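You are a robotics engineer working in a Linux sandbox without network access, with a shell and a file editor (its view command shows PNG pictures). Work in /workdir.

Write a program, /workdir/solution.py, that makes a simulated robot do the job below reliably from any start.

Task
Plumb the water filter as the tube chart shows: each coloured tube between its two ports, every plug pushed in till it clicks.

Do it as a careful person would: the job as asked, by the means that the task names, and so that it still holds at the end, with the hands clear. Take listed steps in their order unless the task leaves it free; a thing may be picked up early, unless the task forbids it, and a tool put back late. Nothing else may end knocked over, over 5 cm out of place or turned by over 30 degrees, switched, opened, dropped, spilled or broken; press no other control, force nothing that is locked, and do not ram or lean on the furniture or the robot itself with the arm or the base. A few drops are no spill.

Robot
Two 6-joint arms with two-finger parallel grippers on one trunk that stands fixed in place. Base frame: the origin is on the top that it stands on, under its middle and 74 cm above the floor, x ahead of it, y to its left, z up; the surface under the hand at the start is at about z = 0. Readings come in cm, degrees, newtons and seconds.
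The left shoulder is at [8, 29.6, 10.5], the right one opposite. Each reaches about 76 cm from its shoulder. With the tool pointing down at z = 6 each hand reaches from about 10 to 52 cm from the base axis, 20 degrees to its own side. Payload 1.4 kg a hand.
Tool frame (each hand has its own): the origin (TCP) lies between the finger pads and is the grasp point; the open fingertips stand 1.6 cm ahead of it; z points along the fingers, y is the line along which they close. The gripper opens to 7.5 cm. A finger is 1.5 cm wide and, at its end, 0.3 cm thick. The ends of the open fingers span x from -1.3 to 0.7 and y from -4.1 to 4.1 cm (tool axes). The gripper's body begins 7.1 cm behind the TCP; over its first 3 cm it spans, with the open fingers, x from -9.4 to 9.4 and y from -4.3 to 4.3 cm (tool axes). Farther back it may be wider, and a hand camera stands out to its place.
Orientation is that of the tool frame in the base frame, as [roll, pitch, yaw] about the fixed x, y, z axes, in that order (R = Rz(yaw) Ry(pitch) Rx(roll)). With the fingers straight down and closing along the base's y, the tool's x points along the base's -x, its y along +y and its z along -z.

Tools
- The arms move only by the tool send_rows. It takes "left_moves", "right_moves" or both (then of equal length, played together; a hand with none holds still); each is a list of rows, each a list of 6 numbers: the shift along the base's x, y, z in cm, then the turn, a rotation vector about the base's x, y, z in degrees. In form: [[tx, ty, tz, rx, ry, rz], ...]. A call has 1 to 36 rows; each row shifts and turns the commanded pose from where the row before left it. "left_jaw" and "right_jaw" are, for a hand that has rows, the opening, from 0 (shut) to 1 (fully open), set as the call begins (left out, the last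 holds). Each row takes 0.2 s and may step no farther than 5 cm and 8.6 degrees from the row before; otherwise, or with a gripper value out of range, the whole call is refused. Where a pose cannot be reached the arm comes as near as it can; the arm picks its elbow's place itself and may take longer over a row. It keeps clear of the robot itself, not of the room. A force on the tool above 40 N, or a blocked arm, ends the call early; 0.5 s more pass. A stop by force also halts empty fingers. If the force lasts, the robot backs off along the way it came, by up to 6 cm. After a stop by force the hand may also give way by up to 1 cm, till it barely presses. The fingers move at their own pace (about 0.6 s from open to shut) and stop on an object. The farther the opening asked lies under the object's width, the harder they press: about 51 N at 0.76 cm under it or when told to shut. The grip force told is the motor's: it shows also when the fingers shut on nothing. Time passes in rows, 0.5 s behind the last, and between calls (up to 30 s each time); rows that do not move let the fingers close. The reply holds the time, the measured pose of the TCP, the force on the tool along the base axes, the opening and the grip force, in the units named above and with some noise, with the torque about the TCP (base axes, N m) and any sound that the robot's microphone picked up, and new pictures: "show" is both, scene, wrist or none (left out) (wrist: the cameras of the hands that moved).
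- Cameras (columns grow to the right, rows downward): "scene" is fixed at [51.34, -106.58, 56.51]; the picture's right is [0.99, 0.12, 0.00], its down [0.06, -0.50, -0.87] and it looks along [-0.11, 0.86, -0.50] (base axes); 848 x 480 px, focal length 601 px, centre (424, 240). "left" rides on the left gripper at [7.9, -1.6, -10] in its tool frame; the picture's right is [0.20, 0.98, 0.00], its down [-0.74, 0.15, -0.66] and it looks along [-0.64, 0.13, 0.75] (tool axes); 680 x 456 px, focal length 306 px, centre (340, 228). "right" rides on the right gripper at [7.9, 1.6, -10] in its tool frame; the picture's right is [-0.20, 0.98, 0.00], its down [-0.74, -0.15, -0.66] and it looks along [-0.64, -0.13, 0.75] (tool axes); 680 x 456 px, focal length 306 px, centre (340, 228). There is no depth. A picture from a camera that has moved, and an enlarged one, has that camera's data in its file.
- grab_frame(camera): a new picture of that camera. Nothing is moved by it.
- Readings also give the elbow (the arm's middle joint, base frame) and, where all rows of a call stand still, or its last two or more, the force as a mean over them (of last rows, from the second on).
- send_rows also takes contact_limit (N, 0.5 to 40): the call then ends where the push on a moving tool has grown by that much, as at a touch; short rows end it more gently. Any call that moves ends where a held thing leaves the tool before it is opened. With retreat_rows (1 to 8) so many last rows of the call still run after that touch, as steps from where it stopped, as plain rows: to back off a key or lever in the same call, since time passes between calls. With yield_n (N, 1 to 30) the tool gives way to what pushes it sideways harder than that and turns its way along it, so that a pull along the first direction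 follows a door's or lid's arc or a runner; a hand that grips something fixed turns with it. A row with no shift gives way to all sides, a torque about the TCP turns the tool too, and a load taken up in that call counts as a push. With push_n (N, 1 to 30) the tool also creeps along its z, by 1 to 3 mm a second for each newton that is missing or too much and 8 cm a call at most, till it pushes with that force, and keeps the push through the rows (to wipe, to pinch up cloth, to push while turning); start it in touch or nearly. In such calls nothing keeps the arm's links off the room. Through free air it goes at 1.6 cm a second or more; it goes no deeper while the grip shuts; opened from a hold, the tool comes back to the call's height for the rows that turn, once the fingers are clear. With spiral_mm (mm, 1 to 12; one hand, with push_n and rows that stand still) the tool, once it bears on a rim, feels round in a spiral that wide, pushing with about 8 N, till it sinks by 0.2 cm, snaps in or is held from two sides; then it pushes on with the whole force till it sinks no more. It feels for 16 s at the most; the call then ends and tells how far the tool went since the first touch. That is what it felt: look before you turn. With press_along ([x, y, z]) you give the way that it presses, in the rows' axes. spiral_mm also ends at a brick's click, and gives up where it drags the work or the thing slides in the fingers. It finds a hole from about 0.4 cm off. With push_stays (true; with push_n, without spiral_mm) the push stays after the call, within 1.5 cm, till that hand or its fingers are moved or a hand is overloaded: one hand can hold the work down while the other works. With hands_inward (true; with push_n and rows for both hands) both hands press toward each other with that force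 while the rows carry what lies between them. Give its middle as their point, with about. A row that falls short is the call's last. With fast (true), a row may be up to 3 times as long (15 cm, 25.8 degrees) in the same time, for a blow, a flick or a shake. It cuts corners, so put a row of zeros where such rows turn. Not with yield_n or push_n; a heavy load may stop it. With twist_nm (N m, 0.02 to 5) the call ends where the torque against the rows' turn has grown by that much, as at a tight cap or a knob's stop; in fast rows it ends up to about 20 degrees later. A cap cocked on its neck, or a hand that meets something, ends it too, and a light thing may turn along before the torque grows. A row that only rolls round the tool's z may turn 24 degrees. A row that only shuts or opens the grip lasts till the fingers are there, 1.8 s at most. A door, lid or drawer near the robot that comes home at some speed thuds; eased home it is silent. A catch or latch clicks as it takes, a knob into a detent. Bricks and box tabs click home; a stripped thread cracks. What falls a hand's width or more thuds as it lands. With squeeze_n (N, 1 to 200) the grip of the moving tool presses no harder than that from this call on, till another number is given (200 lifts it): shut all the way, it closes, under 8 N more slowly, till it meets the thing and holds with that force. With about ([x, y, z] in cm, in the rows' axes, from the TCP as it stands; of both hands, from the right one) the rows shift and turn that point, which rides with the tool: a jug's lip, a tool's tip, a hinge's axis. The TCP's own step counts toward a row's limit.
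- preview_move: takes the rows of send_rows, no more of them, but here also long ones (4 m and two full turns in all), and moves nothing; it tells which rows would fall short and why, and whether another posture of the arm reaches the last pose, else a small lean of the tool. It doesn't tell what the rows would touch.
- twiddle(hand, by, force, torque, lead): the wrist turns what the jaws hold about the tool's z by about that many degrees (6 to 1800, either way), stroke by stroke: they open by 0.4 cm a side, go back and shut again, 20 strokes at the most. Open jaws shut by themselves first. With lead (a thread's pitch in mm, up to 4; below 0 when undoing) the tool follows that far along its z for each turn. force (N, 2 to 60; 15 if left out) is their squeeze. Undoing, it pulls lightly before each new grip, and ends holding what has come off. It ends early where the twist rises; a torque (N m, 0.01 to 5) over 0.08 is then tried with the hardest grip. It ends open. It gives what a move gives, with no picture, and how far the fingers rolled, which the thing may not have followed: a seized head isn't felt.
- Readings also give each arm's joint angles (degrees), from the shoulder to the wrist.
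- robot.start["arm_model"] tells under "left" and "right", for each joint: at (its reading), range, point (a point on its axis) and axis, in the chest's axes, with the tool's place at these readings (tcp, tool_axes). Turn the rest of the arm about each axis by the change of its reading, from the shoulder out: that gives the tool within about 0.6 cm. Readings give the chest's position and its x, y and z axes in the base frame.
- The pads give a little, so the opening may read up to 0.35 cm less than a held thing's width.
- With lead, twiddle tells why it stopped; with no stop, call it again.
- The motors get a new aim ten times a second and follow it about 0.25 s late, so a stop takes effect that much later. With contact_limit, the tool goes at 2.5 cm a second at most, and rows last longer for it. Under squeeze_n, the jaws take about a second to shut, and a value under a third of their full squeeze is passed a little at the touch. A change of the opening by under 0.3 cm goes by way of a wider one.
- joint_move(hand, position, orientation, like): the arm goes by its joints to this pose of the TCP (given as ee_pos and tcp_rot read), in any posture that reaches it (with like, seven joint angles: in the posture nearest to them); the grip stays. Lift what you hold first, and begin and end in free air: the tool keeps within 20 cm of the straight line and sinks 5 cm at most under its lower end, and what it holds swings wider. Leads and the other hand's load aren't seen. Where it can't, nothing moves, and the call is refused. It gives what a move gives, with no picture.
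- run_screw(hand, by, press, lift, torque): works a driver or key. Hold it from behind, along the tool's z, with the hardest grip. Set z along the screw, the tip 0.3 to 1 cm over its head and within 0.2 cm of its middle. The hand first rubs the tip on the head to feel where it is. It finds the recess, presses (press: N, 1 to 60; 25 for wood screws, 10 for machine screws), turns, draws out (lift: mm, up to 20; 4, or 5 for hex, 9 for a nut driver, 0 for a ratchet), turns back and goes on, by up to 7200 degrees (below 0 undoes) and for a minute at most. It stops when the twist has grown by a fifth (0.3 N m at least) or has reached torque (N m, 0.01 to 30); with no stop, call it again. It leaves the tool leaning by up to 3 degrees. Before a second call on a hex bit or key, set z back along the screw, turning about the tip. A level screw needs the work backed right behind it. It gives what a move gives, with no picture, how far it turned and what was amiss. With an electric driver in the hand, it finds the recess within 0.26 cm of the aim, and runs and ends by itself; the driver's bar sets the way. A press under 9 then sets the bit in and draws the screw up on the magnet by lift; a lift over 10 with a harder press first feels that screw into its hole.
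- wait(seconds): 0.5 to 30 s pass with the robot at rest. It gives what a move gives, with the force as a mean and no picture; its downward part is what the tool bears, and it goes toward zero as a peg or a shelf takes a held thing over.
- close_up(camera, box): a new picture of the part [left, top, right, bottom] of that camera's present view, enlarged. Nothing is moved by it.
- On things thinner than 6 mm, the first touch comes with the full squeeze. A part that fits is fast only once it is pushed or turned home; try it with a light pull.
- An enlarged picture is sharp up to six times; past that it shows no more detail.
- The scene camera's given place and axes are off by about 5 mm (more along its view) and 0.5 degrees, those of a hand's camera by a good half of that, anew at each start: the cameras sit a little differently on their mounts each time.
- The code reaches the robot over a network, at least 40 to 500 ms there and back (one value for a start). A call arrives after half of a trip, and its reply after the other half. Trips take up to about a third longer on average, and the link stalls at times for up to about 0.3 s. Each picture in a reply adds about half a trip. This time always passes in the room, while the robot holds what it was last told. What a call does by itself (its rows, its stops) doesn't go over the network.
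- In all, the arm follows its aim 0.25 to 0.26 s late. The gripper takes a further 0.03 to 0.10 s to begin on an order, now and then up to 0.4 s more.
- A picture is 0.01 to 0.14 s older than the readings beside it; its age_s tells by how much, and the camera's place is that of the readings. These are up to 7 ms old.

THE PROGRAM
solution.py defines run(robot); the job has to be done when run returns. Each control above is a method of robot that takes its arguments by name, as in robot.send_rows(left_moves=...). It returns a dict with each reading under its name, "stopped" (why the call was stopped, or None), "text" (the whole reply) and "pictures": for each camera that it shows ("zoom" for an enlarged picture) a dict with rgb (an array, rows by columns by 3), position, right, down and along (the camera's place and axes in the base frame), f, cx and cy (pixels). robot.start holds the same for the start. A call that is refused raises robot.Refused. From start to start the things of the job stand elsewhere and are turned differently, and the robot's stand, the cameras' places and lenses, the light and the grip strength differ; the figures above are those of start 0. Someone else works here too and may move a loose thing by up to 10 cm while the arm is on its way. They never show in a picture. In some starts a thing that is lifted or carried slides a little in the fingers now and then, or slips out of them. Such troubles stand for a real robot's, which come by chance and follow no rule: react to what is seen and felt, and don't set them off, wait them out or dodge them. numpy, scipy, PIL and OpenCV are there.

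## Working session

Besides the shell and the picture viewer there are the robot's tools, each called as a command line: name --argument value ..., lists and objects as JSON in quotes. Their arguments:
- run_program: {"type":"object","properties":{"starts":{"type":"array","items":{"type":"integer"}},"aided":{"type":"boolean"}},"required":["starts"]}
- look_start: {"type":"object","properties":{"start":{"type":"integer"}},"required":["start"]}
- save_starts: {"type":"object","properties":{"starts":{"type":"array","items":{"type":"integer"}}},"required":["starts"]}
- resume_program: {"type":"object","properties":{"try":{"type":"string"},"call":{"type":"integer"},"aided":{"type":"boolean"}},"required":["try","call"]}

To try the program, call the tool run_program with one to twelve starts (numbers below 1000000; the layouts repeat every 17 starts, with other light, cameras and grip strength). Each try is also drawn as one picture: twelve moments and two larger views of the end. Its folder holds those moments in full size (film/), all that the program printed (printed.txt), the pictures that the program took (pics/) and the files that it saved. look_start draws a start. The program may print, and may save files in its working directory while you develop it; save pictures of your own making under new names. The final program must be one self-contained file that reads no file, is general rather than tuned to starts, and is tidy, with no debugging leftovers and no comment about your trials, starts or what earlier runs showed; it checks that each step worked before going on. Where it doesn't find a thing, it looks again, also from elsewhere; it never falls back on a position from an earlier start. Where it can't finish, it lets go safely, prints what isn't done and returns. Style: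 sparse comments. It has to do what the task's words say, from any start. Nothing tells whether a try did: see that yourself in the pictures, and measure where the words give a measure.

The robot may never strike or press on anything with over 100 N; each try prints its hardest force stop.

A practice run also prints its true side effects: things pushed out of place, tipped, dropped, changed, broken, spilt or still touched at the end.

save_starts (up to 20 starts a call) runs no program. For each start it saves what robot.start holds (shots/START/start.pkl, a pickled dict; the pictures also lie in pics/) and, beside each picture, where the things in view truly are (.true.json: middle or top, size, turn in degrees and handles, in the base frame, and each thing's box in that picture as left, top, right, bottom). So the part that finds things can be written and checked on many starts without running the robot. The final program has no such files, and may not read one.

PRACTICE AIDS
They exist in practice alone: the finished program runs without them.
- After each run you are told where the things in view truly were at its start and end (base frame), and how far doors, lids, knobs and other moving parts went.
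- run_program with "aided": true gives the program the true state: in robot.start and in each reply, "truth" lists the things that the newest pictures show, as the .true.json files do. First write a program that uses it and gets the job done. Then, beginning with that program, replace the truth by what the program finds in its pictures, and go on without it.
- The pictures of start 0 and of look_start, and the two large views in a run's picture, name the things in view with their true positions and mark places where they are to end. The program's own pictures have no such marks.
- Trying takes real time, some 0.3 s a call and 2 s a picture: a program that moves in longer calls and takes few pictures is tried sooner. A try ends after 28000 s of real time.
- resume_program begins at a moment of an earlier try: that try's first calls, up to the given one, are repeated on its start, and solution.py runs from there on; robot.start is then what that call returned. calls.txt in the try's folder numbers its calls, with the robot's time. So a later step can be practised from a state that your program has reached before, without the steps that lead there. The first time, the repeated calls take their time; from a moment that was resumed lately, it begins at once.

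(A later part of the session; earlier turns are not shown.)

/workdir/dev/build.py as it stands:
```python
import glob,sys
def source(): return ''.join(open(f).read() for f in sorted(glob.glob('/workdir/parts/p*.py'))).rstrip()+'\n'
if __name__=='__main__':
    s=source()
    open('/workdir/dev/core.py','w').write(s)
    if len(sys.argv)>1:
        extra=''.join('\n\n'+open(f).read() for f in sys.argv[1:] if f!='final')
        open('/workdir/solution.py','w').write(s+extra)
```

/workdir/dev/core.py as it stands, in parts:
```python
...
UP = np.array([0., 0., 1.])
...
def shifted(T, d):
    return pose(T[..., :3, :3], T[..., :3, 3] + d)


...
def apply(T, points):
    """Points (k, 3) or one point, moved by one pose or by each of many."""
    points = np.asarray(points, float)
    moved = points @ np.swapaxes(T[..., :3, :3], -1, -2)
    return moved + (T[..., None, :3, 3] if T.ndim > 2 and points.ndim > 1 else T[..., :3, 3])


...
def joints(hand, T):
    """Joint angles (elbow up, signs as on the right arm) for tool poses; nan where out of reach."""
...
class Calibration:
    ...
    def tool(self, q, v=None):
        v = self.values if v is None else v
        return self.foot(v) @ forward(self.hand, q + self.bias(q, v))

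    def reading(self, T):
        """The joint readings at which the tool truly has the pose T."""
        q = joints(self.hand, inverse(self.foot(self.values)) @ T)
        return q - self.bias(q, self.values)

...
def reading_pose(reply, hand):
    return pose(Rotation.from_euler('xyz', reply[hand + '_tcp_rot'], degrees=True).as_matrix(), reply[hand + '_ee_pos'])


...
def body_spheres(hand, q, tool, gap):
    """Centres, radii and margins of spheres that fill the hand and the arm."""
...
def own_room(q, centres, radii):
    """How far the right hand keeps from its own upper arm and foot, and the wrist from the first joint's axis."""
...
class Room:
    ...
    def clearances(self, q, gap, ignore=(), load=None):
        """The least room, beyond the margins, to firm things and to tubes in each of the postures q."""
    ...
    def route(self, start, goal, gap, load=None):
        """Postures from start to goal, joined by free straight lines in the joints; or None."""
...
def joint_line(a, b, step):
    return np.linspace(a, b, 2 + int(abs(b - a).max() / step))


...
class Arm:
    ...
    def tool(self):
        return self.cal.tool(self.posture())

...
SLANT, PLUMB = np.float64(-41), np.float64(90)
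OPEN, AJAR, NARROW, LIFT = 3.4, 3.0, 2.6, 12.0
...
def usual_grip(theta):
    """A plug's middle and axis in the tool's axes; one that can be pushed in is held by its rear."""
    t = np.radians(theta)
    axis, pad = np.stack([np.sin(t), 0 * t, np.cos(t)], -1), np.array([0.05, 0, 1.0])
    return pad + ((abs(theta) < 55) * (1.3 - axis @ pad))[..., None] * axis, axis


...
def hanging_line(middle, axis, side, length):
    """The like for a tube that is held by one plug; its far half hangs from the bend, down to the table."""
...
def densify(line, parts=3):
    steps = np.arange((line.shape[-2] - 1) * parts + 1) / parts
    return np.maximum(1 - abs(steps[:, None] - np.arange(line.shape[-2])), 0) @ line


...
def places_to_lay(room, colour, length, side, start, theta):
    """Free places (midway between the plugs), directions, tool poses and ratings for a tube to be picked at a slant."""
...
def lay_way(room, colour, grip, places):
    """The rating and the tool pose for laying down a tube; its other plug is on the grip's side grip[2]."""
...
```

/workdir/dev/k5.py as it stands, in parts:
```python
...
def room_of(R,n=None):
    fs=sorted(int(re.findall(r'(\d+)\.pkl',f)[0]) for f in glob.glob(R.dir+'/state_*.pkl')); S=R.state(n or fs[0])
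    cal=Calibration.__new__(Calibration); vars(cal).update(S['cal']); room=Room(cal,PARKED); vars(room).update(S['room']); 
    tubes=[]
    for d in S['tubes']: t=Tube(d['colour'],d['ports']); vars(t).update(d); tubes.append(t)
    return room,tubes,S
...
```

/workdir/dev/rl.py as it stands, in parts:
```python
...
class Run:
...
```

```bash
cd /workdir/dev; grep -n -E "no free way" ../runs/031_start51/log.txt | head -5; awk '/== step green/{c++} c>=1' ../runs/031_start51/log.txt | head -90 | cut -c1-220
```

```text
192: 161  402   x travel no free way
193: 161  402  x lay_down no free way
197: 162  424    x travel no free way
198: 162  424   x lay_down no free way
215: 173  475   x travel no free way
 152  367  == step green [] cpu 108 real 967
 152  367  > find_free (green)
 153  374   < travel ([ 55.42   7.48 123.7   73.43  54.86  -1.08]) = None err [ 0.07 -0.39 -0.26  0.02  0.51  0.06] [1.0s]
 154  374   < follow_filter  = False [ 28.08 -24.83  44.11] 
 154  374   < lying_plugs  = (([ -2.67 -14.19   0.75] [ 0.8 -0.6  0. ] 0.85) ([ 0.42 -9.96  0.75] [ 0.8 -0.6  0. ] 0.85)) [-1.0, -14.5, 0.8] y-133 t90 [2.1, -10.4, 0.8] y59 t90 [0.6s]
 154  374  < find_free  = (([ -2.67 -14.19   0.75] [ 0.8 -0.6  0. ] 0.85) ([ 0.42 -9.96  0.75] [ 0.8 -0.6  0. ] 0.85))  [1.8s]
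 154  374  < first_ports  = {1:(2.80 8 170.00) -1:(2.05 3 160.00)}  [4.1s]
 154  374  < pick_options  =  [(0.79, -1, 105, 0, 10), (0.78, -1, 95, 0, 10), (0.66, -1, 120, 0, 10), (0.47, 1, -105, 0, 30), (0.27, 1, -95, 0, 30)] [2.6s]
 154  374  > take (green ([ -2.67 -14.19   0.75] [ 0.8 -0.6  0. ] 0.85) 105.00 0.00 10.00 (([ 0.42 -9.96  0.75] [ 0.8 -0.6  0. ] 0.85)))
 155  393   < travel ([117.48 -24.39 134.18  54.32  82.1  -35.27] 3.65) = None err [ 0.31  0.7  -0.09 -0.46  0.11  0.66] [2.9s]
 156  393   confirm ([ -2.63 -14.01   0.75] [ 0.8  -0.59  0.  ] [0.88]) from ([ -2.67 -14.19   0.75] [ 0.8 -0.6  0. ]) [-1.0, -14.5, 0.8] y-133 t90 [2.1, -10.4, 0.8] y59 t90
 159  398   < settle  = None err [ 0.06 -0.01  0.03] rot [-0.2   0.16 -0.01] 
 160  399   < grip (0.00) = 1.36  
 160  399  > lift (green)
 161  402  > lay_down (green [ 21.57 -42.92   1.96])
 161  402   x travel no free way
 161  402  x lay_down no free way
 161  402  > let_go (green)
 161  402   > lift (green)
 162  424   > lay_down (green [ 21.57 -42.92   1.96])
 162  424    x travel no free way
 162  424   x lay_down no free way
 164  451   < grip (3.00) = 3.04  
 165  453  == step green [] cpu 163 real 1132
 165  453  > find_free (green)
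 166  457   < travel ([119.44 -24.7  124.68  68.58  86.56 -42.17]) = None err [-1.07 -0.32  0.7   0.23 -0.88 -1.23] 
 167  457   < follow_filter  = False [ 28.08 -24.83  44.11] 
 167  457   < lying_plugs  = (([ -2.84 -14.42   0.75] [ 0.9  -0.45  0.  ] 0.87) ([-0.52 -8.79  0.75] [ 0.92 -0.39  0.  ] 0.67)) [-0.8, -15.1, 0.8] y-133 t90 [1.5, -9.5, 0.8] y-127 t90 [0.6s]
 167  457  < find_free  = (([ -2.84 -14.42   0.75] [ 0.9  -0.45  0.  ] 0.87) ([-0.52 -8.79  0.75] [ 0.92 -0.39  0.  ] 0.67))  [0.9s]
 167  457  < first_ports  = {1:(2.80 8 170.00) -1:(2.05 3 160.00)}  [3.9s]
 167  457  < pick_options  =  [(0.95, -1, 105, 0, 0), (0.95, -1, 95, 0, 0), (0.71, -1, 120, 0, 10), (0.59, 1, -100, 0, 20), (0.41, 1, -95, 0, 20)] [2.6s]
 167  457  > take (green ([ -2.84 -14.42   0.75] [ 0.9  -0.45  0.  ] 0.87) 105.00 0.00 0.00 (([-0.52 -8.79  0.75] [ 0.92 -0.39  0.  ] 0.67)))
 168  468   < travel ([118.33 -24.75 134.38  54.37  82.24 -34.61] 3.40) = None err [ 0.56  0.09 -0.59  0.07  0.98  0.19] 
 169  468   confirm ([ -2.44 -14.6    0.75] [ 0.9  -0.43  0.  ] [0.89]) from ([ -2.84 -14.42   0.75] [ 0.9  -0.45  0.  ]) [-0.8, -15.1, 0.8] y-133 t90 [1.5, -9.5, 0.8] y-127 t90
 171  471   < settle  = None err [-0.03  0.03  0.04] rot [ 0.    0.2  -0.03] 
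 172  472   < grip (0.00) = 1.31  
 172  472  > lift (green)
 173  475  > lay_down (green [ 21.58 -42.93   1.94])
 173  475   x travel no free way
 173  475  x lay_down no free way
 173  475  > let_go (green)
 173  475   > lift (green)
 174  490   > lay_down (green [ 21.58 -42.93   1.94])
 174  490    x travel no free way
 174  490   x lay_down no free way
 176  511   < grip (3.00) = 3.01  
 177  513  > inspect ()
 178  518   < travel ([108.48 -28.16 113.58  81.97 129.96 -89.8 ]) = None err [ 0.82  0.82 -0.88  0.32 -0.65  1.  ] 
 179  518   < follow_filter  = True [ 28.08 -24.83  44.11] 
 180  521   < travel ([ 91.48 -21.04 130.01  80.61 150.99 -89.67]) = None err [-0.37  0.1  -0.51 -0.42  0.08 -0.92] 
 181  521   < follow_filter  = True [ 28.08 -24.83  44.11] 
 181  521  == step green [] cpu 202 real 1279
 181  521  > find_free (green)
 182  525   < travel ([119.41 -26.33 125.52  74.17  82.38 -88.95]) = None err [-0.19 -0.05  0.69 -0.24  0.66 -0.27] 
 183  525   < follow_filter  = False [ 28.08 -24.83  44.11] 
 183  525   < lying_plugs  = (([ -2.85 -15.19   0.75] [ 0.91 -0.41  0.  ] 0.82) ([-0.47 -8.78  0.75] [ 0.96 -0.29  0.  ] 0.77)) [-1.1, -15.6, 0.8] y-134 t90 [1.4, -9.2, 0.8] y-109 t90 
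 183  525   > find_raised (green [ -2.85 -15.19   0.75] 14 (.))
 184  532    < travel ([125.57 -24.83 116.65  80.01  98.66  56.32]) = None err [ 1.44  0.16 -0.46  0.9   0.53  1.03] 
 185  532    < follow_filter  = True [ 28.08 -24.83  44.11] 
 185  532    < raised_plugs  = (([ -2.57 -15.17   1.07] [ 0.91 -0.4  -0.03] 0.77)) [-1.1, -15.6, 0.8] y-134 t90 [1.4, -9.2, 0.8] y-109 t90 [1.3s]
 185  532   < find_raised  = (([ -2.57 -15.17   1.07] [ 0.91 -0.4  -0.03] 0.77))  [1.7s]
 185  532  < find_free  = (([ -2.57 -15.17   1.07] [ 0.91 -0.4  -0.03] 0.77))  [2.2s]
 185  532  < first_ports  = {1:(2.80 8 170.00) -1:(2.05 3 160.00)}  [2.6s]
 185  532  < pick_options  =  [(1.05, 1, 95, 0, 0), (1.01, 1, 100, 0, 0), (0.56, -1, -95, 0, 20), (0.53, -1, -100, 0, 20), (0.49, 1, 120, -7, 0)] 
 185  532  > take (green ([ -2.57 -15.17   1.07] [ 0.91 -0.4  -0.03] 0.77) 100.00 0.00 0.00 (([ -2.16 -15.36   1.05])))
 186  544   < travel ([119.66 -23.15 132.72  57.36  83.9  -36.39] 2.55) = None err [-0.24  0.75 -0.97  0.45 -0.65  0.16] [0.6s]
 187  544   confirm ([ -2.54 -15.15   1.07] [ 0.91 -0.41 -0.03] [0.89]) from ([ -2.57 -15.17   1.07] [ 0.91 -0.4  -0.03]) [-1.1, -15.6, 0.8] y-134 t90 [1.4, -9.2, 0.8] y-109 t90
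 191  550   < settle  = None err [ 0.03 -0.08 -0.07] rot [-0.23 -0.28  0.07] 
 192  551   < grip (0.00) = 1.32  
 192  551  > lift (green)
 193  553  > lay_down (green [ 13.6  -47.19   1.92])
 193  553   x travel no free way
 193  553  x lay_down no free way
 193  553  > let_go (green)
 193  553   > lift (green)
 194  568   > lay_down (green [ 13.6  -47.19   1.92])
 194  568    x travel no free way
 194  568   x lay_down no free way
 196  589   < grip (3.00) = 3.05  
 197  591  == step green [] cpu 237 real 1428
 197  591  > find_free (green)
 198  595   < travel ([125.33 -26.35 125.8   67.51  91.83 -27.21]) = None err [-0.47  0.57 -0.95  0.05 -0.64 -0.25] 
 199  595   < follow_filter  = False [ 28.08 -24.83  44.11] 
 199  595   < lying_plugs  = (([ -2.9  -14.31   0.75] [ 0.93 -0.37  0.  ] 0.92)) [-1.2, -14.9, 0.8] y-122 t90 [1.0, -9.1, 0.8] y-112 t90 
 200  598   < travel ([125.96 -24.91 124.99  66.87  91.94 -26.58]) = None err [-0.13 -0.47  0.35 -0.07  0.23 -0.38] 
 201  598   < follow_filter  = False [ 28.08 -24.83  44.11] 
 201  598   < lying_plugs  = (([ -2.8  -14.43   0.75] [ 0.94 -0.35  0.  ] 0.91)) [-1.2, -14.9, 0.8] y-122 t90 [1.0, -9.1, 0.8] y-112 t90 [0.7s]
 201  598   > find_raised (green [ -2.8  -14.43   0.75] 14 (.))
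 202  605    < travel ([127.5  -30.05 119.99  81.06 101.63 102.84]) = None err [ 0.34 -0.44  0.25 -0.05 -0.61  0.13] 
 203  605    < follow_filter  = False [ 28.08 -24.83  44.11] 
```

View /workdir/runs/031_start51/film.png

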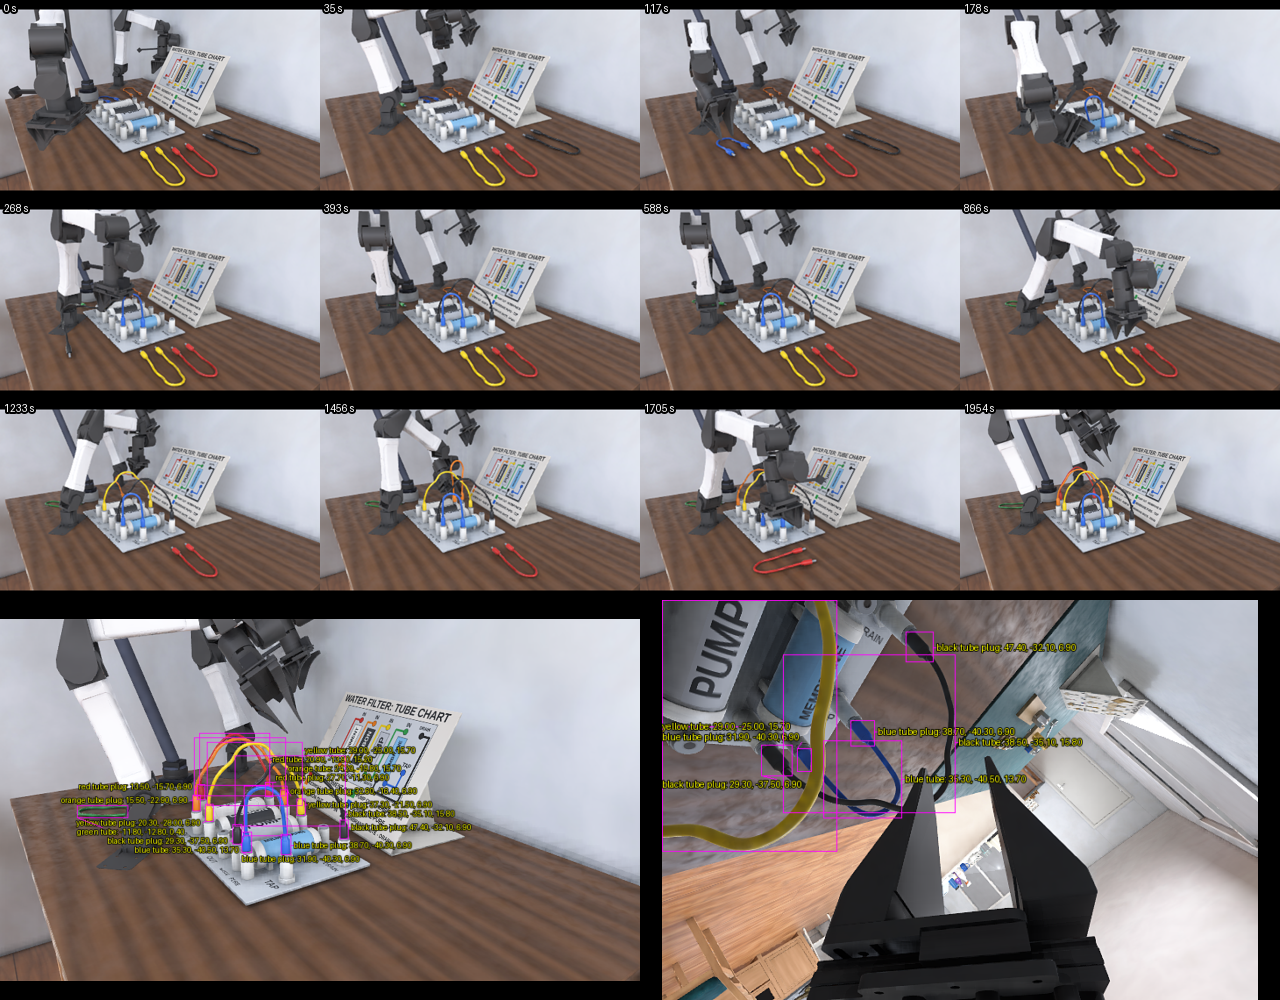

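```bash
cd /workdir/dev; cat fake.py | head -80; cat k5.py | head -40; cat rl.py; cat ../parts/p1_geometry.py | sed -n 1,197p
```

```text
from near import *
class Fake:
    def __init__(s,start): s.start=start; s.T=None; s.gap=3; s.obj=1.3; s.log=[]
    def reply(s):
        return {'right_ee_pos':s.T[:3,3],'right_tcp_rot':Rotation.from_matrix(s.T[:3,:3]).as_euler('xyz',degrees=True),'right_grip_width':s.gap,'right_wrist_force':[0,0,0],'right_torque':[0,0,0],'text':'heard: snap','stopped':None}
    def send_rows(s,right_moves,right_jaw=None,**k):
        for r in right_moves: s.T=pose(turn(r[3:])@s.T[:3,:3],s.T[:3,3]+r[:3]); s.log.append(s.T)
        if right_jaw is not None: s.gap=max(right_jaw*7.5,s.obj)
        return s.reply()
    def pic(s):
        p=dict(s.start['pictures']['right']); C=s.T@s.job.cal.given_mount; p.update(position=C[:3,3],right=C[:3,0],down=C[:3,1],along=C[:3,2]); return p
    def grab_frame(s,camera): return {'pictures':{'right':s.pic()}}
    def close_up(s,camera,box): return {'pictures':{'zoom':s.pic()}}
def job_at(R,n):
    S=R.state(n); rb=Fake(S['start']); j=Job(rb); rb.job=j; j.white=S['white']; vars(j.cal).update(S['cal']); vars(j.room).update(S['room'])
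    for d in S['tubes']: t=Tube(d['colour'],d['ports']); L=t.length; vars(t).update(d); t.length=L; t.plan=None; j.tubes.append(t)
    r=[r for m,k,r in R.D['rows'] if m<=n and 'right_moves' in k][-1]; rb.T=reading_pose(r,'right'); j.arm.state=rb.reply()
    j.confirm=lambda t,p,*a:p[:2]; j.follow_filter=lambda v:True
    return j,rb
if __name__=='__main__':
    R=Run('027_start36'); j,rb=job_at(R,227); t=[t for t in j.tubes if t.colour=='green'][0]; t.misses=1
    pl=[d for d in R.items('lying_plugs') if d[1]>227][0][5]; j.find_free=lambda t:pl
    ph=j.push_home; j.push_home=lambda *a:ph(*a) or True
    B=inverse(j.cal.board)
    def show(n):
        for T in rb.log[-n:]: print(apply(B,j.cal.tool(joints('right',T))[:3,3]),j.room.clearances(joints('right',T),3))
    j.step(t); print(t.seated,t.away,apply(B,t.rest),j.offsets); show(60)
    try: print(j.find_hanging(t))
    except Setback as e: print(e)
    seat,away=j.stance(t); m=apply(j.cal.board,[5.3,-7.6,4.95]); j.find_hanging=lambda t:(m,leaning(seat,away,m),.6); rb.obj=.5; j.step(t); print(t.stands,apply(B,t.rest)); show(30)
    m=t.rest; rb.obj=1.3; fh=j.find_hole; j.find_hole=lambda *a:None; t.misses=2; j.step(t); print(t.seated,apply(B,t.rest),apply(B,m)); j.find_hole=fh; j.step(t); print(t.seated)
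from rl import *
import re
def room_of(R,n=None):
    fs=sorted(int(re.findall(r'(\d+)\.pkl',f)[0]) for f in glob.glob(R.dir+'/state_*.pkl')); S=R.state(n or fs[0])
    cal=Calibration.__new__(Calibration); vars(cal).update(S['cal']); room=Room(cal,PARKED); vars(room).update(S['room']); 
    tubes=[]
    for d in S['tubes']: t=Tube(d['colour'],d['ports']); vars(t).update(d); tubes.append(t)
    return room,tubes,S
if __name__=='__main__':
  for s in sys.argv[1:]:
    R=Run('027_start'+s); room,tubes,S=room_of(R); room.tubes={}
    print(s,room.cal.values[19:],[t.colour for t in tubes])
    for p in (2,9,3,8,4,7):
        port=apply(room.cal.board,PORT_XYZ[p]); g=usual_grip(SLANT)
        r=port_ease(room,port,g,'x',FIRST); seated=holding(g,port+PLUG_FRONT*UP,-UP,room.across(BEARINGS)); q=room.cal.reading(seated)
        k=[34,35,0,1]; k2=[16,17,18,19]
        print('  p%d'%p,' '.join('%d:%.1f'%(b,x) for b,x in zip(BEARINGS,r) if x>-2),'| q350',q[35],'q170',q[17])
import pickle,sys,glob,os,numpy as np,cv2
from core import *
import core
np.set_printoptions(precision=2, suppress=True, linewidth=220)
class Run:
    def __init__(s,name):
        s.dir=glob.glob('/workdir/runs/%s*'%name)[0]
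        class U(pickle.Unpickler):
            def find_class(self,m,n):
                if hasattr(core,n) and not m.startswith(('numpy','builtins')): return getattr(core,n)
                return super().find_class(m,n)
        s.U=U
        s.D=U(open(s.dir+'/data.pkl','rb')).load(); s.white=s.D['white']
        pics=sorted((f for f in glob.glob(s.dir+'/pics/*.png') if not os.path.basename(f).startswith('000')),key=lambda f:int(os.path.basename(f).split('_')[0]))
        vs=[d for d in s.D['data'] if d[0]=='view']
        assert len(pics)>=len(vs),(len(pics),len(vs))
        s.files={d[1]:f for d,f in zip(vs,pics[-len(vs):])}; s.vs={d[1]:d for d in vs}
    def view(s,n,camera=None,hide=True):
        d=s.vs[n]; v=View.__new__(View); vars(v).update(d[2]); v.rgb=cv2.imread(s.files[n])[...,::-1].copy(); v.hidden=np.zeros(v.rgb.shape[:2],np.uint8); v.tool=d[3]; v.truth=d[5]
        if hide: hide_fingers(v,d[3])
        if camera is not None: v.camera=camera
        return v
    def items(s,kind): return [d for d in s.D['data'] if d[0]==kind]
    def state(s,n): return s.U(open(s.dir+'/state_%d.pkl'%n,'rb')).load()
def tplugs(truth,colour):
    T=truth['things'] if isinstance(truth,dict) else truth
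    return [t for t in T if t['name']==colour+' tube plug']
"""Plumbs the water filter as its tube chart shows.

The right arm calibrates itself on the filter's ports. For each tube it then picks one plug
at a slant (turning the tube on the table first if need be), pushes it into its port, and
takes the other plug, which hangs beside it, to the second port. Units: cm, degrees, newtons.
"""
import copy

import cv2
import numpy as np
from scipy import ndimage
from scipy.optimize import least_squares
from scipy.sparse.csgraph import dijkstra
from scipy.spatial import ConvexHull
from scipy.spatial.transform import Rotation

UP = np.array([0., 0., 1.])

# The arms
SHOULDER = {'left': np.array([6., 30., 10.5]), 'right': np.array([6., -30., 10.5])}
UPPER, FORE, FORE_ANGLE = 26.4, np.hypot(24.5, 6.0), np.degrees(np.arctan2(6.0, 24.5))
WRIST, TOOL_X, TOOL_Z = 7.4, 4.4, 16.63
Q_LOW = np.array([-140., -70, 24, -88, 2, -118])
Q_HIGH = np.array([140., 118, 175, 88, 178, 118])
STIFFNESS = np.array([80., 80, 80, 10, 10, 10])  # N m per radian
JAW = 7.5
PARKED = np.array([-5., -22, 88, 85, 90, 0])

# The filter, in its own frame: origin under its middle, x away from the labels' reader
PORT_TOP = 6.1
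PORTS = {
    'FEED': (-5.02, 17.73), 'SEDIMENT OUT': (-8.5, 11.16), 'CARBON OUT': (-8.5, 4.16),
    'PUMP OUT': (-8.5, -2.84), 'WASTE': (-8.5, -8.93), 'PURE': (-8.5, -12.73),
    'TAP': (-3.5, -17.43), 'DRAIN': (8.5, -17.43), 'MEMBRANE IN': (8.5, -10.83),
    'PUMP IN': (8.5, -2.84), 'CARBON IN': (8.5, 4.16), 'SEDIMENT IN': (8.5, 11.16)}
PORT_NAMES = list(PORTS)
PORT_XYZ = np.array([(*PORTS[name], PORT_TOP) for name in PORT_NAMES])
BOARD_HALF = np.array([12.5, 20.5, 0.5])
CARTRIDGES = np.array([11.16, 4.16, -2.84, -10.83])
CARTRIDGE_HEIGHT, CARTRIDGE_RADIUS, CARTRIDGE_HALF, PORT_RADIUS = 3.3, 2.5, 6.5, 1.05

# A plug is given by the middle of its body and its axis toward the stem
PLUG_RADIUS, PLUG_FRONT, PLUG_TIP, PLUG_REAR = 0.75, 1.15, 2.65, -1.95
TUBE_RADIUS, U_WIDTH = 0.32, 5.2
BESIDE, ON_CREST, LOW = 4.3, 8.5, 7.5  # where the free plug of a half plugged tube rests: aside, and heights

# The chart, in its own frame: origin under the middle of its lower edge
CHART_HALF, CHART_HEIGHT, CHART_LEAN = 21.2, 30.2, 29.0


def unit(v):
    v = np.asarray(v, float)
    return v / np.maximum(np.linalg.norm(v, axis=-1, keepdims=True), 1e-12)


def norm(v):
    return np.linalg.norm(v, axis=-1)


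def heading(degrees):
    a = np.radians(degrees)
    return np.stack([np.cos(a), np.sin(a), np.zeros_like(a)], -1)


def azimuth(v):
    return np.degrees(np.arctan2(v[..., 1], v[..., 0]))


def angle(a, b):
    return np.degrees(np.arccos(np.clip((unit(a) * unit(b)).sum(-1), -1, 1)))


def wrap(degrees):
    return (degrees + 180) % 360 - 180


def turn(v):
    """Rotation matrices for rotation vectors."""
    v = np.asarray(v, float)
    return Rotation.from_rotvec(np.radians(v.reshape(-1, 3))).as_matrix().reshape(v.shape + (3,))


def turn_vector(R):
    return np.degrees(Rotation.from_matrix(R).as_rotvec())


def turn_onto(a, b):
    return turn(unit(np.cross(a, b)) * angle(a, b)[..., None])


def pose(R, p):
    R, p = np.asarray(R, float), np.asarray(p, float)
    T = np.zeros(np.broadcast_shapes(R.shape[:-2], p.shape[:-1]) + (4, 4))
    T[..., :3, :3], T[..., :3, 3], T[..., 3, 3] = R, p, 1
    return T


def nudge(v):
    return pose(turn(v[3:]), v[:3])


def flat_pose(x, y, yaw):
    return pose(turn([0, 0, yaw]), [x, y, 0])


def shifted(T, d):
    return pose(T[..., :3, :3], T[..., :3, 3] + d)


def inverse(T):
    R = np.swapaxes(T[..., :3, :3], -1, -2)
    return pose(R, -(R @ T[..., :3, 3:])[..., 0])


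def apply(T, points):
    """Points (k, 3) or one point, moved by one pose or by each of many."""
    points = np.asarray(points, float)
    moved = points @ np.swapaxes(T[..., :3, :3], -1, -2)
    return moved + (T[..., None, :3, 3] if T.ndim > 2 and points.ndim > 1 else T[..., :3, 3])


def grid(*axes):
    return [g.ravel() for g in np.meshgrid(*axes, indexing='ij')]


def in_parts(function, values, size=250):
    return np.concatenate([function(part) for part in np.array_split(values, 1 + len(values) // size)])


def links(hand, q):
    """Shoulder, elbow, forearm root, wrist and wrist centre, and the tool's pose."""
    q = np.radians(np.asarray(q, float))
    out = heading(np.degrees(q[..., 0]))
    side = np.cross(UP, out)

    def ray(a):
        return np.sin(a)[..., None] * out + np.cos(a)[..., None] * UP

    bend, pitch = q[..., 1] + q[..., 2], q[..., 1] + q[..., 2] + q[..., 3]
    shoulder = SHOULDER[hand] + 2 * out
    elbow = shoulder + UPPER * ray(q[..., 1])
    root = elbow + 6 * ray(bend - np.pi / 2)
    wrist = root + 24.5 * ray(bend)
    centre = wrist + WRIST * ray(pitch)
    s, c = np.sin(q[..., 4:5]), np.cos(q[..., 4:5])
    z = s * ray(pitch) + c * side
    x = np.cos(q[..., 5:6]) * ray(pitch + np.pi / 2) + np.sin(q[..., 5:6]) * (s * side - c * ray(pitch))
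    T = pose(np.stack([x, np.cross(z, x), z], -1), centre + TOOL_X * x + TOOL_Z * z)
    return (shoulder, elbow, root, wrist, centre, ray(pitch - np.pi / 2)), T


def forward(hand, q):
    return links(hand, q)[1]


def joints(hand, T):
    """Joint angles (elbow up, signs as on the right arm) for tool poses; nan where out of reach."""
    x, z = T[..., :3, 0], T[..., :3, 2]
    w = T[..., :3, 3] - TOOL_X * x - TOOL_Z * z - SHOULDER[hand]
    q1 = np.arctan2(w[..., 1], w[..., 0])
    c, s = np.cos(q1), np.sin(q1)
    z_out, z_side = c * z[..., 0] + s * z[..., 1], c * z[..., 1] - s * z[..., 0]
    x_out, x_side = c * x[..., 0] + s * x[..., 1], c * x[..., 1] - s * x[..., 0]
    pitch = np.arctan2(z_out, z[..., 2]) % (2 * np.pi)
    lean = np.arcsin(np.clip(z_side, -1, 1))
    along = np.sin(pitch) * x_out + np.cos(pitch) * x[..., 2]
    roll = np.arctan2(x_side * np.cos(lean) - along * np.sin(lean),
                      np.cos(pitch) * x_out - np.sin(pitch) * x[..., 2])
    r = np.hypot(w[..., 0], w[..., 1]) - 2 - WRIST * np.sin(pitch)
    h = w[..., 2] - WRIST * np.cos(pitch)
    with np.errstate(invalid='ignore'):
        bend = np.arccos((r * r + h * h - UPPER ** 2 - FORE ** 2) / (2 * UPPER * FORE))
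    q2 = np.arctan2(r, h) - np.arctan2(FORE * np.sin(bend), UPPER + FORE * np.cos(bend))
    q3 = bend + np.radians(FORE_ANGLE)
    return np.degrees(np.stack([q1, q2, q3, pitch - q2 - q3, np.pi / 2 - lean, roll], -1))


def sprung(q, point, wrench):
    """The right arm's aims at which its joints' springs bear a force and a torque (N cm) at a point of the tool."""
    here, moved = forward('right', q)[..., None, :, :], forward('right', q[..., None, :] + 0.01 * np.eye(6))
    twist = moved[..., :3, :3] @ np.swapaxes(here[..., :3, :3], -1, -2)
    motion = np.concatenate([apply(moved, point) - apply(here, point), twist[..., [2, 0, 1], [1, 2, 0]]], -1)
    return q - np.degrees(motion @ wrench / np.radians(1) / STIFFNESS)


def joint_room(q):
    return np.nan_to_num(np.minimum(q - Q_LOW, Q_HIGH - q), nan=-99).min(-1)


def tool_axes(axis, closing, theta):
    """The tool's axes when a plug along `axis` lies theta degrees from its z toward its x."""
    y = unit(closing - (closing * axis).sum(-1, keepdims=True) * axis)
    t = np.radians(theta)[..., None]
    z = np.cos(t) * axis - np.sin(t) * np.cross(y, axis)
    return np.stack([np.cross(y, z), np.broadcast_to(y, z.shape), z], -1)
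```

```bash
cd /workdir/dev; export OMP_NUM_THREADS=1 OPENBLAS_NUM_THREADS=1; python3 build.py; cat > r0.py <<'E'
from k5 import *
R=Run('031_start51'); room,tubes,S=room_of(R,152)
r=[r for m,k,r in R.D['rows'] if m<=161][-1]; q0=joints('right',reading_pose(r,'right')); print(q0, room.cal.tool(q0)[:3,3])
t=[t for t in tubes if t.colour=='green'][0]
room.tubes.pop('green')
T=room.cal.tool(q0); 
held=(*usual_grip(np.float64(105)),-1)
places=[np.concatenate(v) for v in zip(*[places_to_lay(room,'green',t.length,1,t.place,th) for th in (SLANT,PLUMB)])]
ra,TT=lay_way(room,'green',held,places); goal=room.cal.reading(shifted(TT,LIFT*UP)); print(ra,TT[:3,3],goal)
def load(tool):
    middle,axis,side=held
    return densify(hanging_line(apply(tool, middle), tool[:, :3, :3] @ axis, side * tool[:, :3, 1], t.length))
print(room.clearances(np.array([q0,goal]),1.3,(),load),room.clearances(np.array([q0,goal]),1.3))
print(load(T[None])[0][::3])
import time
for ld in (load,None):
    t0=time.time(); print(room.route(q0,goal,1.3,ld),time.time()-t0)
for q in joint_line(q0,goal,8):
    c,r,m=body_spheres('right',q[None],room.cal.tool(q[None]),1.3)
    print(q,room.clearances(q,1.3,(),load),room.clearances(q,1.3),own_room(q[None],c,r))
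pickle.dump((q0,goal,held,t.length),open('r0.pkl','wb'))
E
python3 r0.py
```

```text
[116.49 -24.31 121.8   67.58  81.62 -36.84] [ -2.24 -14.38  12.18]
-0.46605290261570476 [ 21.51 -42.87   1.94] [-38.83 -19.13 115.4   65.86  92.96   0.38]
[[ 0.73 -0.27]
 [ 5.43  6.24]] [[ 0.73 19.25]
 [ 5.43  6.82]]
[[ -0.05 -15.47  11.22]
 [ -4.23 -13.43  11.18]
 [ -9.51 -10.85   9.73]
 [-16.41  -7.48   6.87]
 [-13.35  -4.3    5.34]
 [ -9.69  -6.09   0.85]
 [ -4.82  -8.46   0.75]
 [ -2.1   -9.79   0.75]]
None 19.327144384384155
[[116.49 -24.31 121.8   67.58  81.62 -36.84]
 [112.28 -24.83 110.55  80.22  80.79 -41.04]
 [ 75.92 -37.45 108.26  83.    78.11 -36.6 ]
 [-38.83 -19.13 115.4   65.86  92.96   0.38]] 1.2118666172027588
[116.49 -24.31 121.8   67.58  81.62 -36.84] [[ 0.73 -0.27]] [[ 0.73 19.25]] [4.99]
[108.72 -24.05 121.48  67.5   82.18 -34.98] [[-1.22 -3.31]] [[-1.22 19.78]] [5.13]
[100.96 -23.79 121.16  67.41  82.75 -33.12] [[-1.49 -6.99]] [[-1.49 20.33]] [5.27]
[ 93.19 -23.53 120.84  67.32  83.32 -31.26] [[-0.12 -8.81]] [[-0.12 20.89]] [5.13]
[ 85.42 -23.27 120.52  67.24  83.88 -29.4 ] [[ 0.83 -6.04]] [[ 0.83 21.44]] [4.96]
[ 77.66 -23.02 120.2   67.15  84.45 -27.53] [[ 2.63 -2.96]] [[ 2.63 21.15]] [4.82]
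[ 69.89 -22.76 119.88  67.07  85.02 -25.67] [[ 4.69 -0.75]] [[ 4.69 20.39]] [4.69]
[ 62.13 -22.5  119.56  66.98  85.59 -23.81] [[ 4.58 -0.75]] [[ 4.58 19.69]] [4.58]
[ 54.36 -22.24 119.24  66.89  86.15 -21.95] [[ 4.49 -0.75]] [[ 4.49 19.04]] [4.49]
[ 46.59 -21.98 118.92  66.81  86.72 -20.09] [[ 4.42 -1.31]] [[ 4.42 17.69]] [4.42]
[ 38.83 -21.72 118.6   66.72  87.29 -18.23] [[ 4.38 -0.75]] [[ 4.38 15.24]] [4.38]
[ 31.06 -21.46 118.28  66.64  87.86 -16.37] [[ 4.36 -1.34]] [[ 4.36 12.83]] [4.36]
[ 23.3  -21.2  117.96  66.55  88.42 -14.51] [[ 4.37 -0.75]] [[ 4.37 10.55]] [4.37]
[ 15.53 -20.94 117.64  66.46  88.99 -12.65] [[ 4.4  -1.64]] [[4.4 8.3]] [4.4]
[  7.76 -20.68 117.32  66.38  89.56 -10.79] [[ 4.47 -1.28]] [[4.47 5.27]] [4.47]
[ -0.   -20.43 117.    66.29  90.12  -8.93] [[ 4.56 -2.54]] [[4.56 1.89]] [4.56]
[ -7.77 -20.17 116.68  66.21  90.69  -7.06] [[ 4.67 -1.94]] [[4.67 0.39]] [4.68]
[-15.54 -19.91 116.36  66.12  91.26  -5.2 ] [[ 4.04 -1.06]] [[4.04 0.5 ]] [4.82]
[-23.3  -19.65 116.04  66.03  91.83  -3.34] [[ 4.2  -0.53]] [[4.2  1.41]] [5.]
[-31.07 -19.39 115.72  65.95  92.39  -1.48] [[5.2  2.36]] [[5.2 4.2]] [5.2]
[-38.83 -19.13 115.4   65.86  92.96   0.38] [[5.43 6.24]] [[5.43 6.82]] [5.43]
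```

```bash
cd /workdir/dev; awk '/== step orange/{c++} /== step red/{if(c)d++} c>=1 && !d' ../runs/031_start51/log.txt | grep -vE "depth|settle|follow_filter" | head -70 | cut -c1-200
```

```text
 325 1011  == step orange [] cpu 407 real 2239
 325 1011  > find_free (orange)
 326 1015   < travel ([ 80.11  11.63  98.61  46.9   98.27 -78.12]) = None err [ 0.09 -0.12 -0.25  1.02 -0.23  0.5 ] 
 327 1015   < lying_plugs  = (([23.09 12.1   0.75] [ 0.58 -0.81  0.  ] 0.90) ([18.82  9.04  0.75] [ 0.58 -0.81  0.  ] 0.90)) [20.6, 8.3, 0.8] y-156 t90 [24.8, 11.3, 0.8] y46 t90 
 327 1015  < find_free  = (([23.09 12.1   0.75] [ 0.58 -0.81  0.  ] 0.90) ([18.82  9.04  0.75] [ 0.58 -0.81  0.  ] 0.90))  [0.9s]
 327 1015  < first_ports  = {1:(1.12 10 190.00) -1:(-0.94 10 310.00)}  [2.6s]
 327 1015  < pick_options  =  [(0.95, -1, 105, 0, 0), (0.91, 1, 115, 0, 0), (0.88, 1, 120, 0, 0), (0.88, -1, 120, 0, 0), (0.77, 1, -110, 0, 10)] 
 327 1015  > take (orange ([18.82  9.04  0.75] [ 0.58 -0.81  0.  ] 0.90) 105.00 0.00 0.00 (([23.09 12.1   0.75] [ 0.58 -0.81  0.  ] 0.90)))
 328 1024   < travel ([ 71.25  28.54  79.15  60.05  78.78 -53.97] 3.40) = None err [ 0.1  -0.14  0.46 -1.16  0.16 -0.35] 
 329 1024   confirm ([18.94  8.98  0.75] [ 0.58 -0.82  0.  ] [0.87]) from ([18.82  9.04  0.75] [ 0.58 -0.81  0.  ]) [20.6, 8.3, 0.8] y-156 t90 [24.8, 11.3, 0.8] y46 t90
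 332 1029   < grip (0.00) = 1.32  
 332 1029  > lift (orange)
 333 1031  > lay_down (orange [15.12  1.45  1.94])
 334 1034   < travel ([ 73.17   8.62  89.87  65.99  81.92 -36.21]) = None err [-0.36  0.9  -1.04  0.66 -0.42 -0.79] 
 337 1039   < grip (2.60) = 2.64  
 338 1041  == step orange [] cpu 414 real 2287
 338 1041  > find_free (orange)
 339 1043   < travel ([ 78.86   7.56  98.65  59.08  96.25 -41.84]) = None err [ 0.02  0.39 -0.68  0.33  0.03  0.48] 
 340 1043   < lying_plugs  = (([22.91  6.88  0.75] [ 0.69 -0.73  0.  ] 0.96) ([15.26  1.69  0.75] [ 0.4  -0.92  0.  ] 0.92)) [16.8, 1.0, 0.8] y27 t90 [24.5, 6.0, 0.8] y-143 t90 [0.6s]
 340 1043  < find_free  = (([22.91  6.88  0.75] [ 0.69 -0.73  0.  ] 0.96) ([15.26  1.69  0.75] [ 0.4  -0.92  0.  ] 0.92))  [0.8s]
 340 1043  < pick_options  =  [(0.97, -1, -105, 0, 0), (0.95, -1, 105, 0, 0), (0.95, -1, 95, 0, 0), (0.95, 1, 110, 0, 0), (0.91, -1, -95, 0, 0)] 
 340 1043  > take (orange ([22.91  6.88  0.75] [ 0.69 -0.73  0.  ] 0.96) -95.00 0.00 0.00 (([15.26  1.69  0.75] [ 0.4  -0.92  0.  ] 0.92)))
 341 1051   < travel ([ 56.93  26.29  85.14  64.36  86.27 103.  ] 3.40) = None err [ 0.18  0.59 -1.99  1.81  0.24 -0.96] 
 342 1051   confirm ([22.91  6.46  0.75] [ 0.67 -0.74  0.  ] [0.96]) from ([22.91  6.88  0.75] [ 0.69 -0.73  0.  ]) [16.8, 1.0, 0.8] y27 t90 [24.5, 6.0, 0.8] y-143 t90
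 346 1058   < grip (0.00) = 1.34  
 346 1058  > lift (orange)
 347 1060  > lay_down (orange [ 26.76 -45.58   1.87])
 347 1060   x travel no free way
 347 1060  x lay_down no free way
 347 1060  > let_go (orange)
 347 1060   > lift (orange)
 348 1083   > lay_down (orange [ 26.76 -45.58   1.87])
 348 1083    x travel no free way
 348 1083   x lay_down no free way
 350 1109   < grip (3.00) = 3.00  
 351 1111  == step orange [] cpu 458 real 2427
 351 1111  > find_free (orange)
 352 1113   < travel ([ 55.49  19.79  84.68  68.83  86.22 107.53]) = None err [ 0.23  0.15 -0.06 -0.12  0.01 -0.02] 
 353 1113   < lying_plugs  = (([22.57  6.25  0.75] [ 0.59 -0.81  0.  ] 0.96) ([16.61  2.43  0.75] [ 0.46 -0.89  0.  ] 0.92)) [18.1, 2.0, 0.8] y29 t90 [24.1, 5.8, 0.8] y-154 t90 [0.6s]
 353 1113  < find_free  = (([22.57  6.25  0.75] [ 0.59 -0.81  0.  ] 0.96) ([16.61  2.43  0.75] [ 0.46 -0.89  0.  ] 0.92))  [0.8s]
 353 1113  < first_ports  = {1:(1.12 10 190.00) -1:(-0.94 10 310.00)}  [2.3s]
 353 1113  < pick_options  =  [(0.95, 1, 105, 0, 0), (0.95, -1, 105, 0, 0), (0.95, -1, 95, 0, 0), (0.88, 1, 120, 0, 0), (0.88, -1, 120, 0, 0)] 
 353 1113  > take (orange ([22.57  6.25  0.75] [ 0.59 -0.81  0.  ] 0.96) -95.00 0.00 10.00 (([16.61  2.43  0.75] [ 0.46 -0.89  0.  ] 0.92)))
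 354 1120   < travel ([ 56.75  25.33  86.56  64.15  86.22 100.3 ] 3.65) = None err [-0.22 -1.03 -0.65  0.83 -0.09  0.66] 
 355 1120   confirm ([22.37  6.35  0.75] [ 0.59 -0.81  0.  ] [0.89]) from ([22.57  6.25  0.75] [ 0.59 -0.81  0.  ]) [18.1, 2.0, 0.8] y29 t90 [24.1, 5.8, 0.8] y-154 t90
 360 1128   < grip (0.00) = 1.32  
 360 1128  > lift (orange)
 361 1130  > lay_down (orange [ 26.72 -45.55   1.87])
 361 1130   x travel no free way
 361 1130  x lay_down no free way
 361 1130  > let_go (orange)
 361 1130   > lift (orange)
 362 1149   > lay_down (orange [ 26.72 -45.55   1.87])
 362 1149    x travel no free way
 362 1149   x lay_down no free way
 364 1174   < grip (3.00) = 3.03  
 364 1174  > inspect ()
 365 1177   < travel ([ 52.75 -20.74  91.61  80.94 108.15  82.39]) = None err [-0.12  0.22  0.94 -1.4  -0.63 -0.02] 
 367 1180   < travel ([ 29.67 -17.49  99.75  67.45 134.84  97.95]) = None err [-0.06 -0.65 -0.36  1.08  0.02 -0.18] 
 368 1180  == step orange [] cpu 499 real 2555
 368 1180  > find_free (orange)
 369 1184   < travel ([ 57.28   3.65 107.71  49.66  87.59 110.78]) = None err [-0.45  0.26 -0.61  0.33  0.22 -0.29] 
 370 1184   < lying_plugs  = (([21.73  6.22  0.75] [ 0.66 -0.75  0.  ] 0.95) ([16.89  2.17  0.75] [ 0.6 -0.8  0. ] 0.93)) [18.6, 1.8, 0.8] y38 t90 [23.5, 5.7, 0.8] y148 t90 [0.8s]
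 370 1184   > find_raised (orange [21.73  6.22  0.75] 14 (.))
 371 1190    < travel ([32.99 17.52 98.46 58.31 46.52  3.4 ]) = None err [ 0.19 -0.2   0.68 -0.65  0.5   0.25] 
 372 1190    < raised_plugs  = (([21.7   6.25  0.98] [ 0.66 -0.75  0.02] 0.82) ([16.94  2.24  1.  ] [ 0.6  -0.8   0.05] 0.80)) [18.6, 1.8, 0.8] y38 t90 [23.5, 5.7, 0.8] y148 t90 [2.3s]
 372 1190   < find_raised  = (([21.7   6.25  0.98] [ 0.66 -0.75  0.02] 0.82) ([16.94  2.24  1.  ] [ 0.6  -0.8   0.05] 0.80))  [2.6s]
 372 1190  < find_free  = (([21.7   6.25  0.98] [ 0.66 -0.75  0.02] 0.82) ([16.94  2.24  1.  ] [ 0.6  -0.8   0.05] 0.80))  [3.5s]
 372 1190  < first_ports  = {1:(1.12 10 190.00) -1:(-0.94 10 310.00)}  [2.8s]
 372 1190  < pick_options  =  [(1.02, -1, 95, 0, 0), (1.01, -1, 100, 0, 0), (0.98, 1, 105, 0, 0), (0.95, -1, -105, 0, 0), (0.88, 1, 120, 0, 0)] 
```

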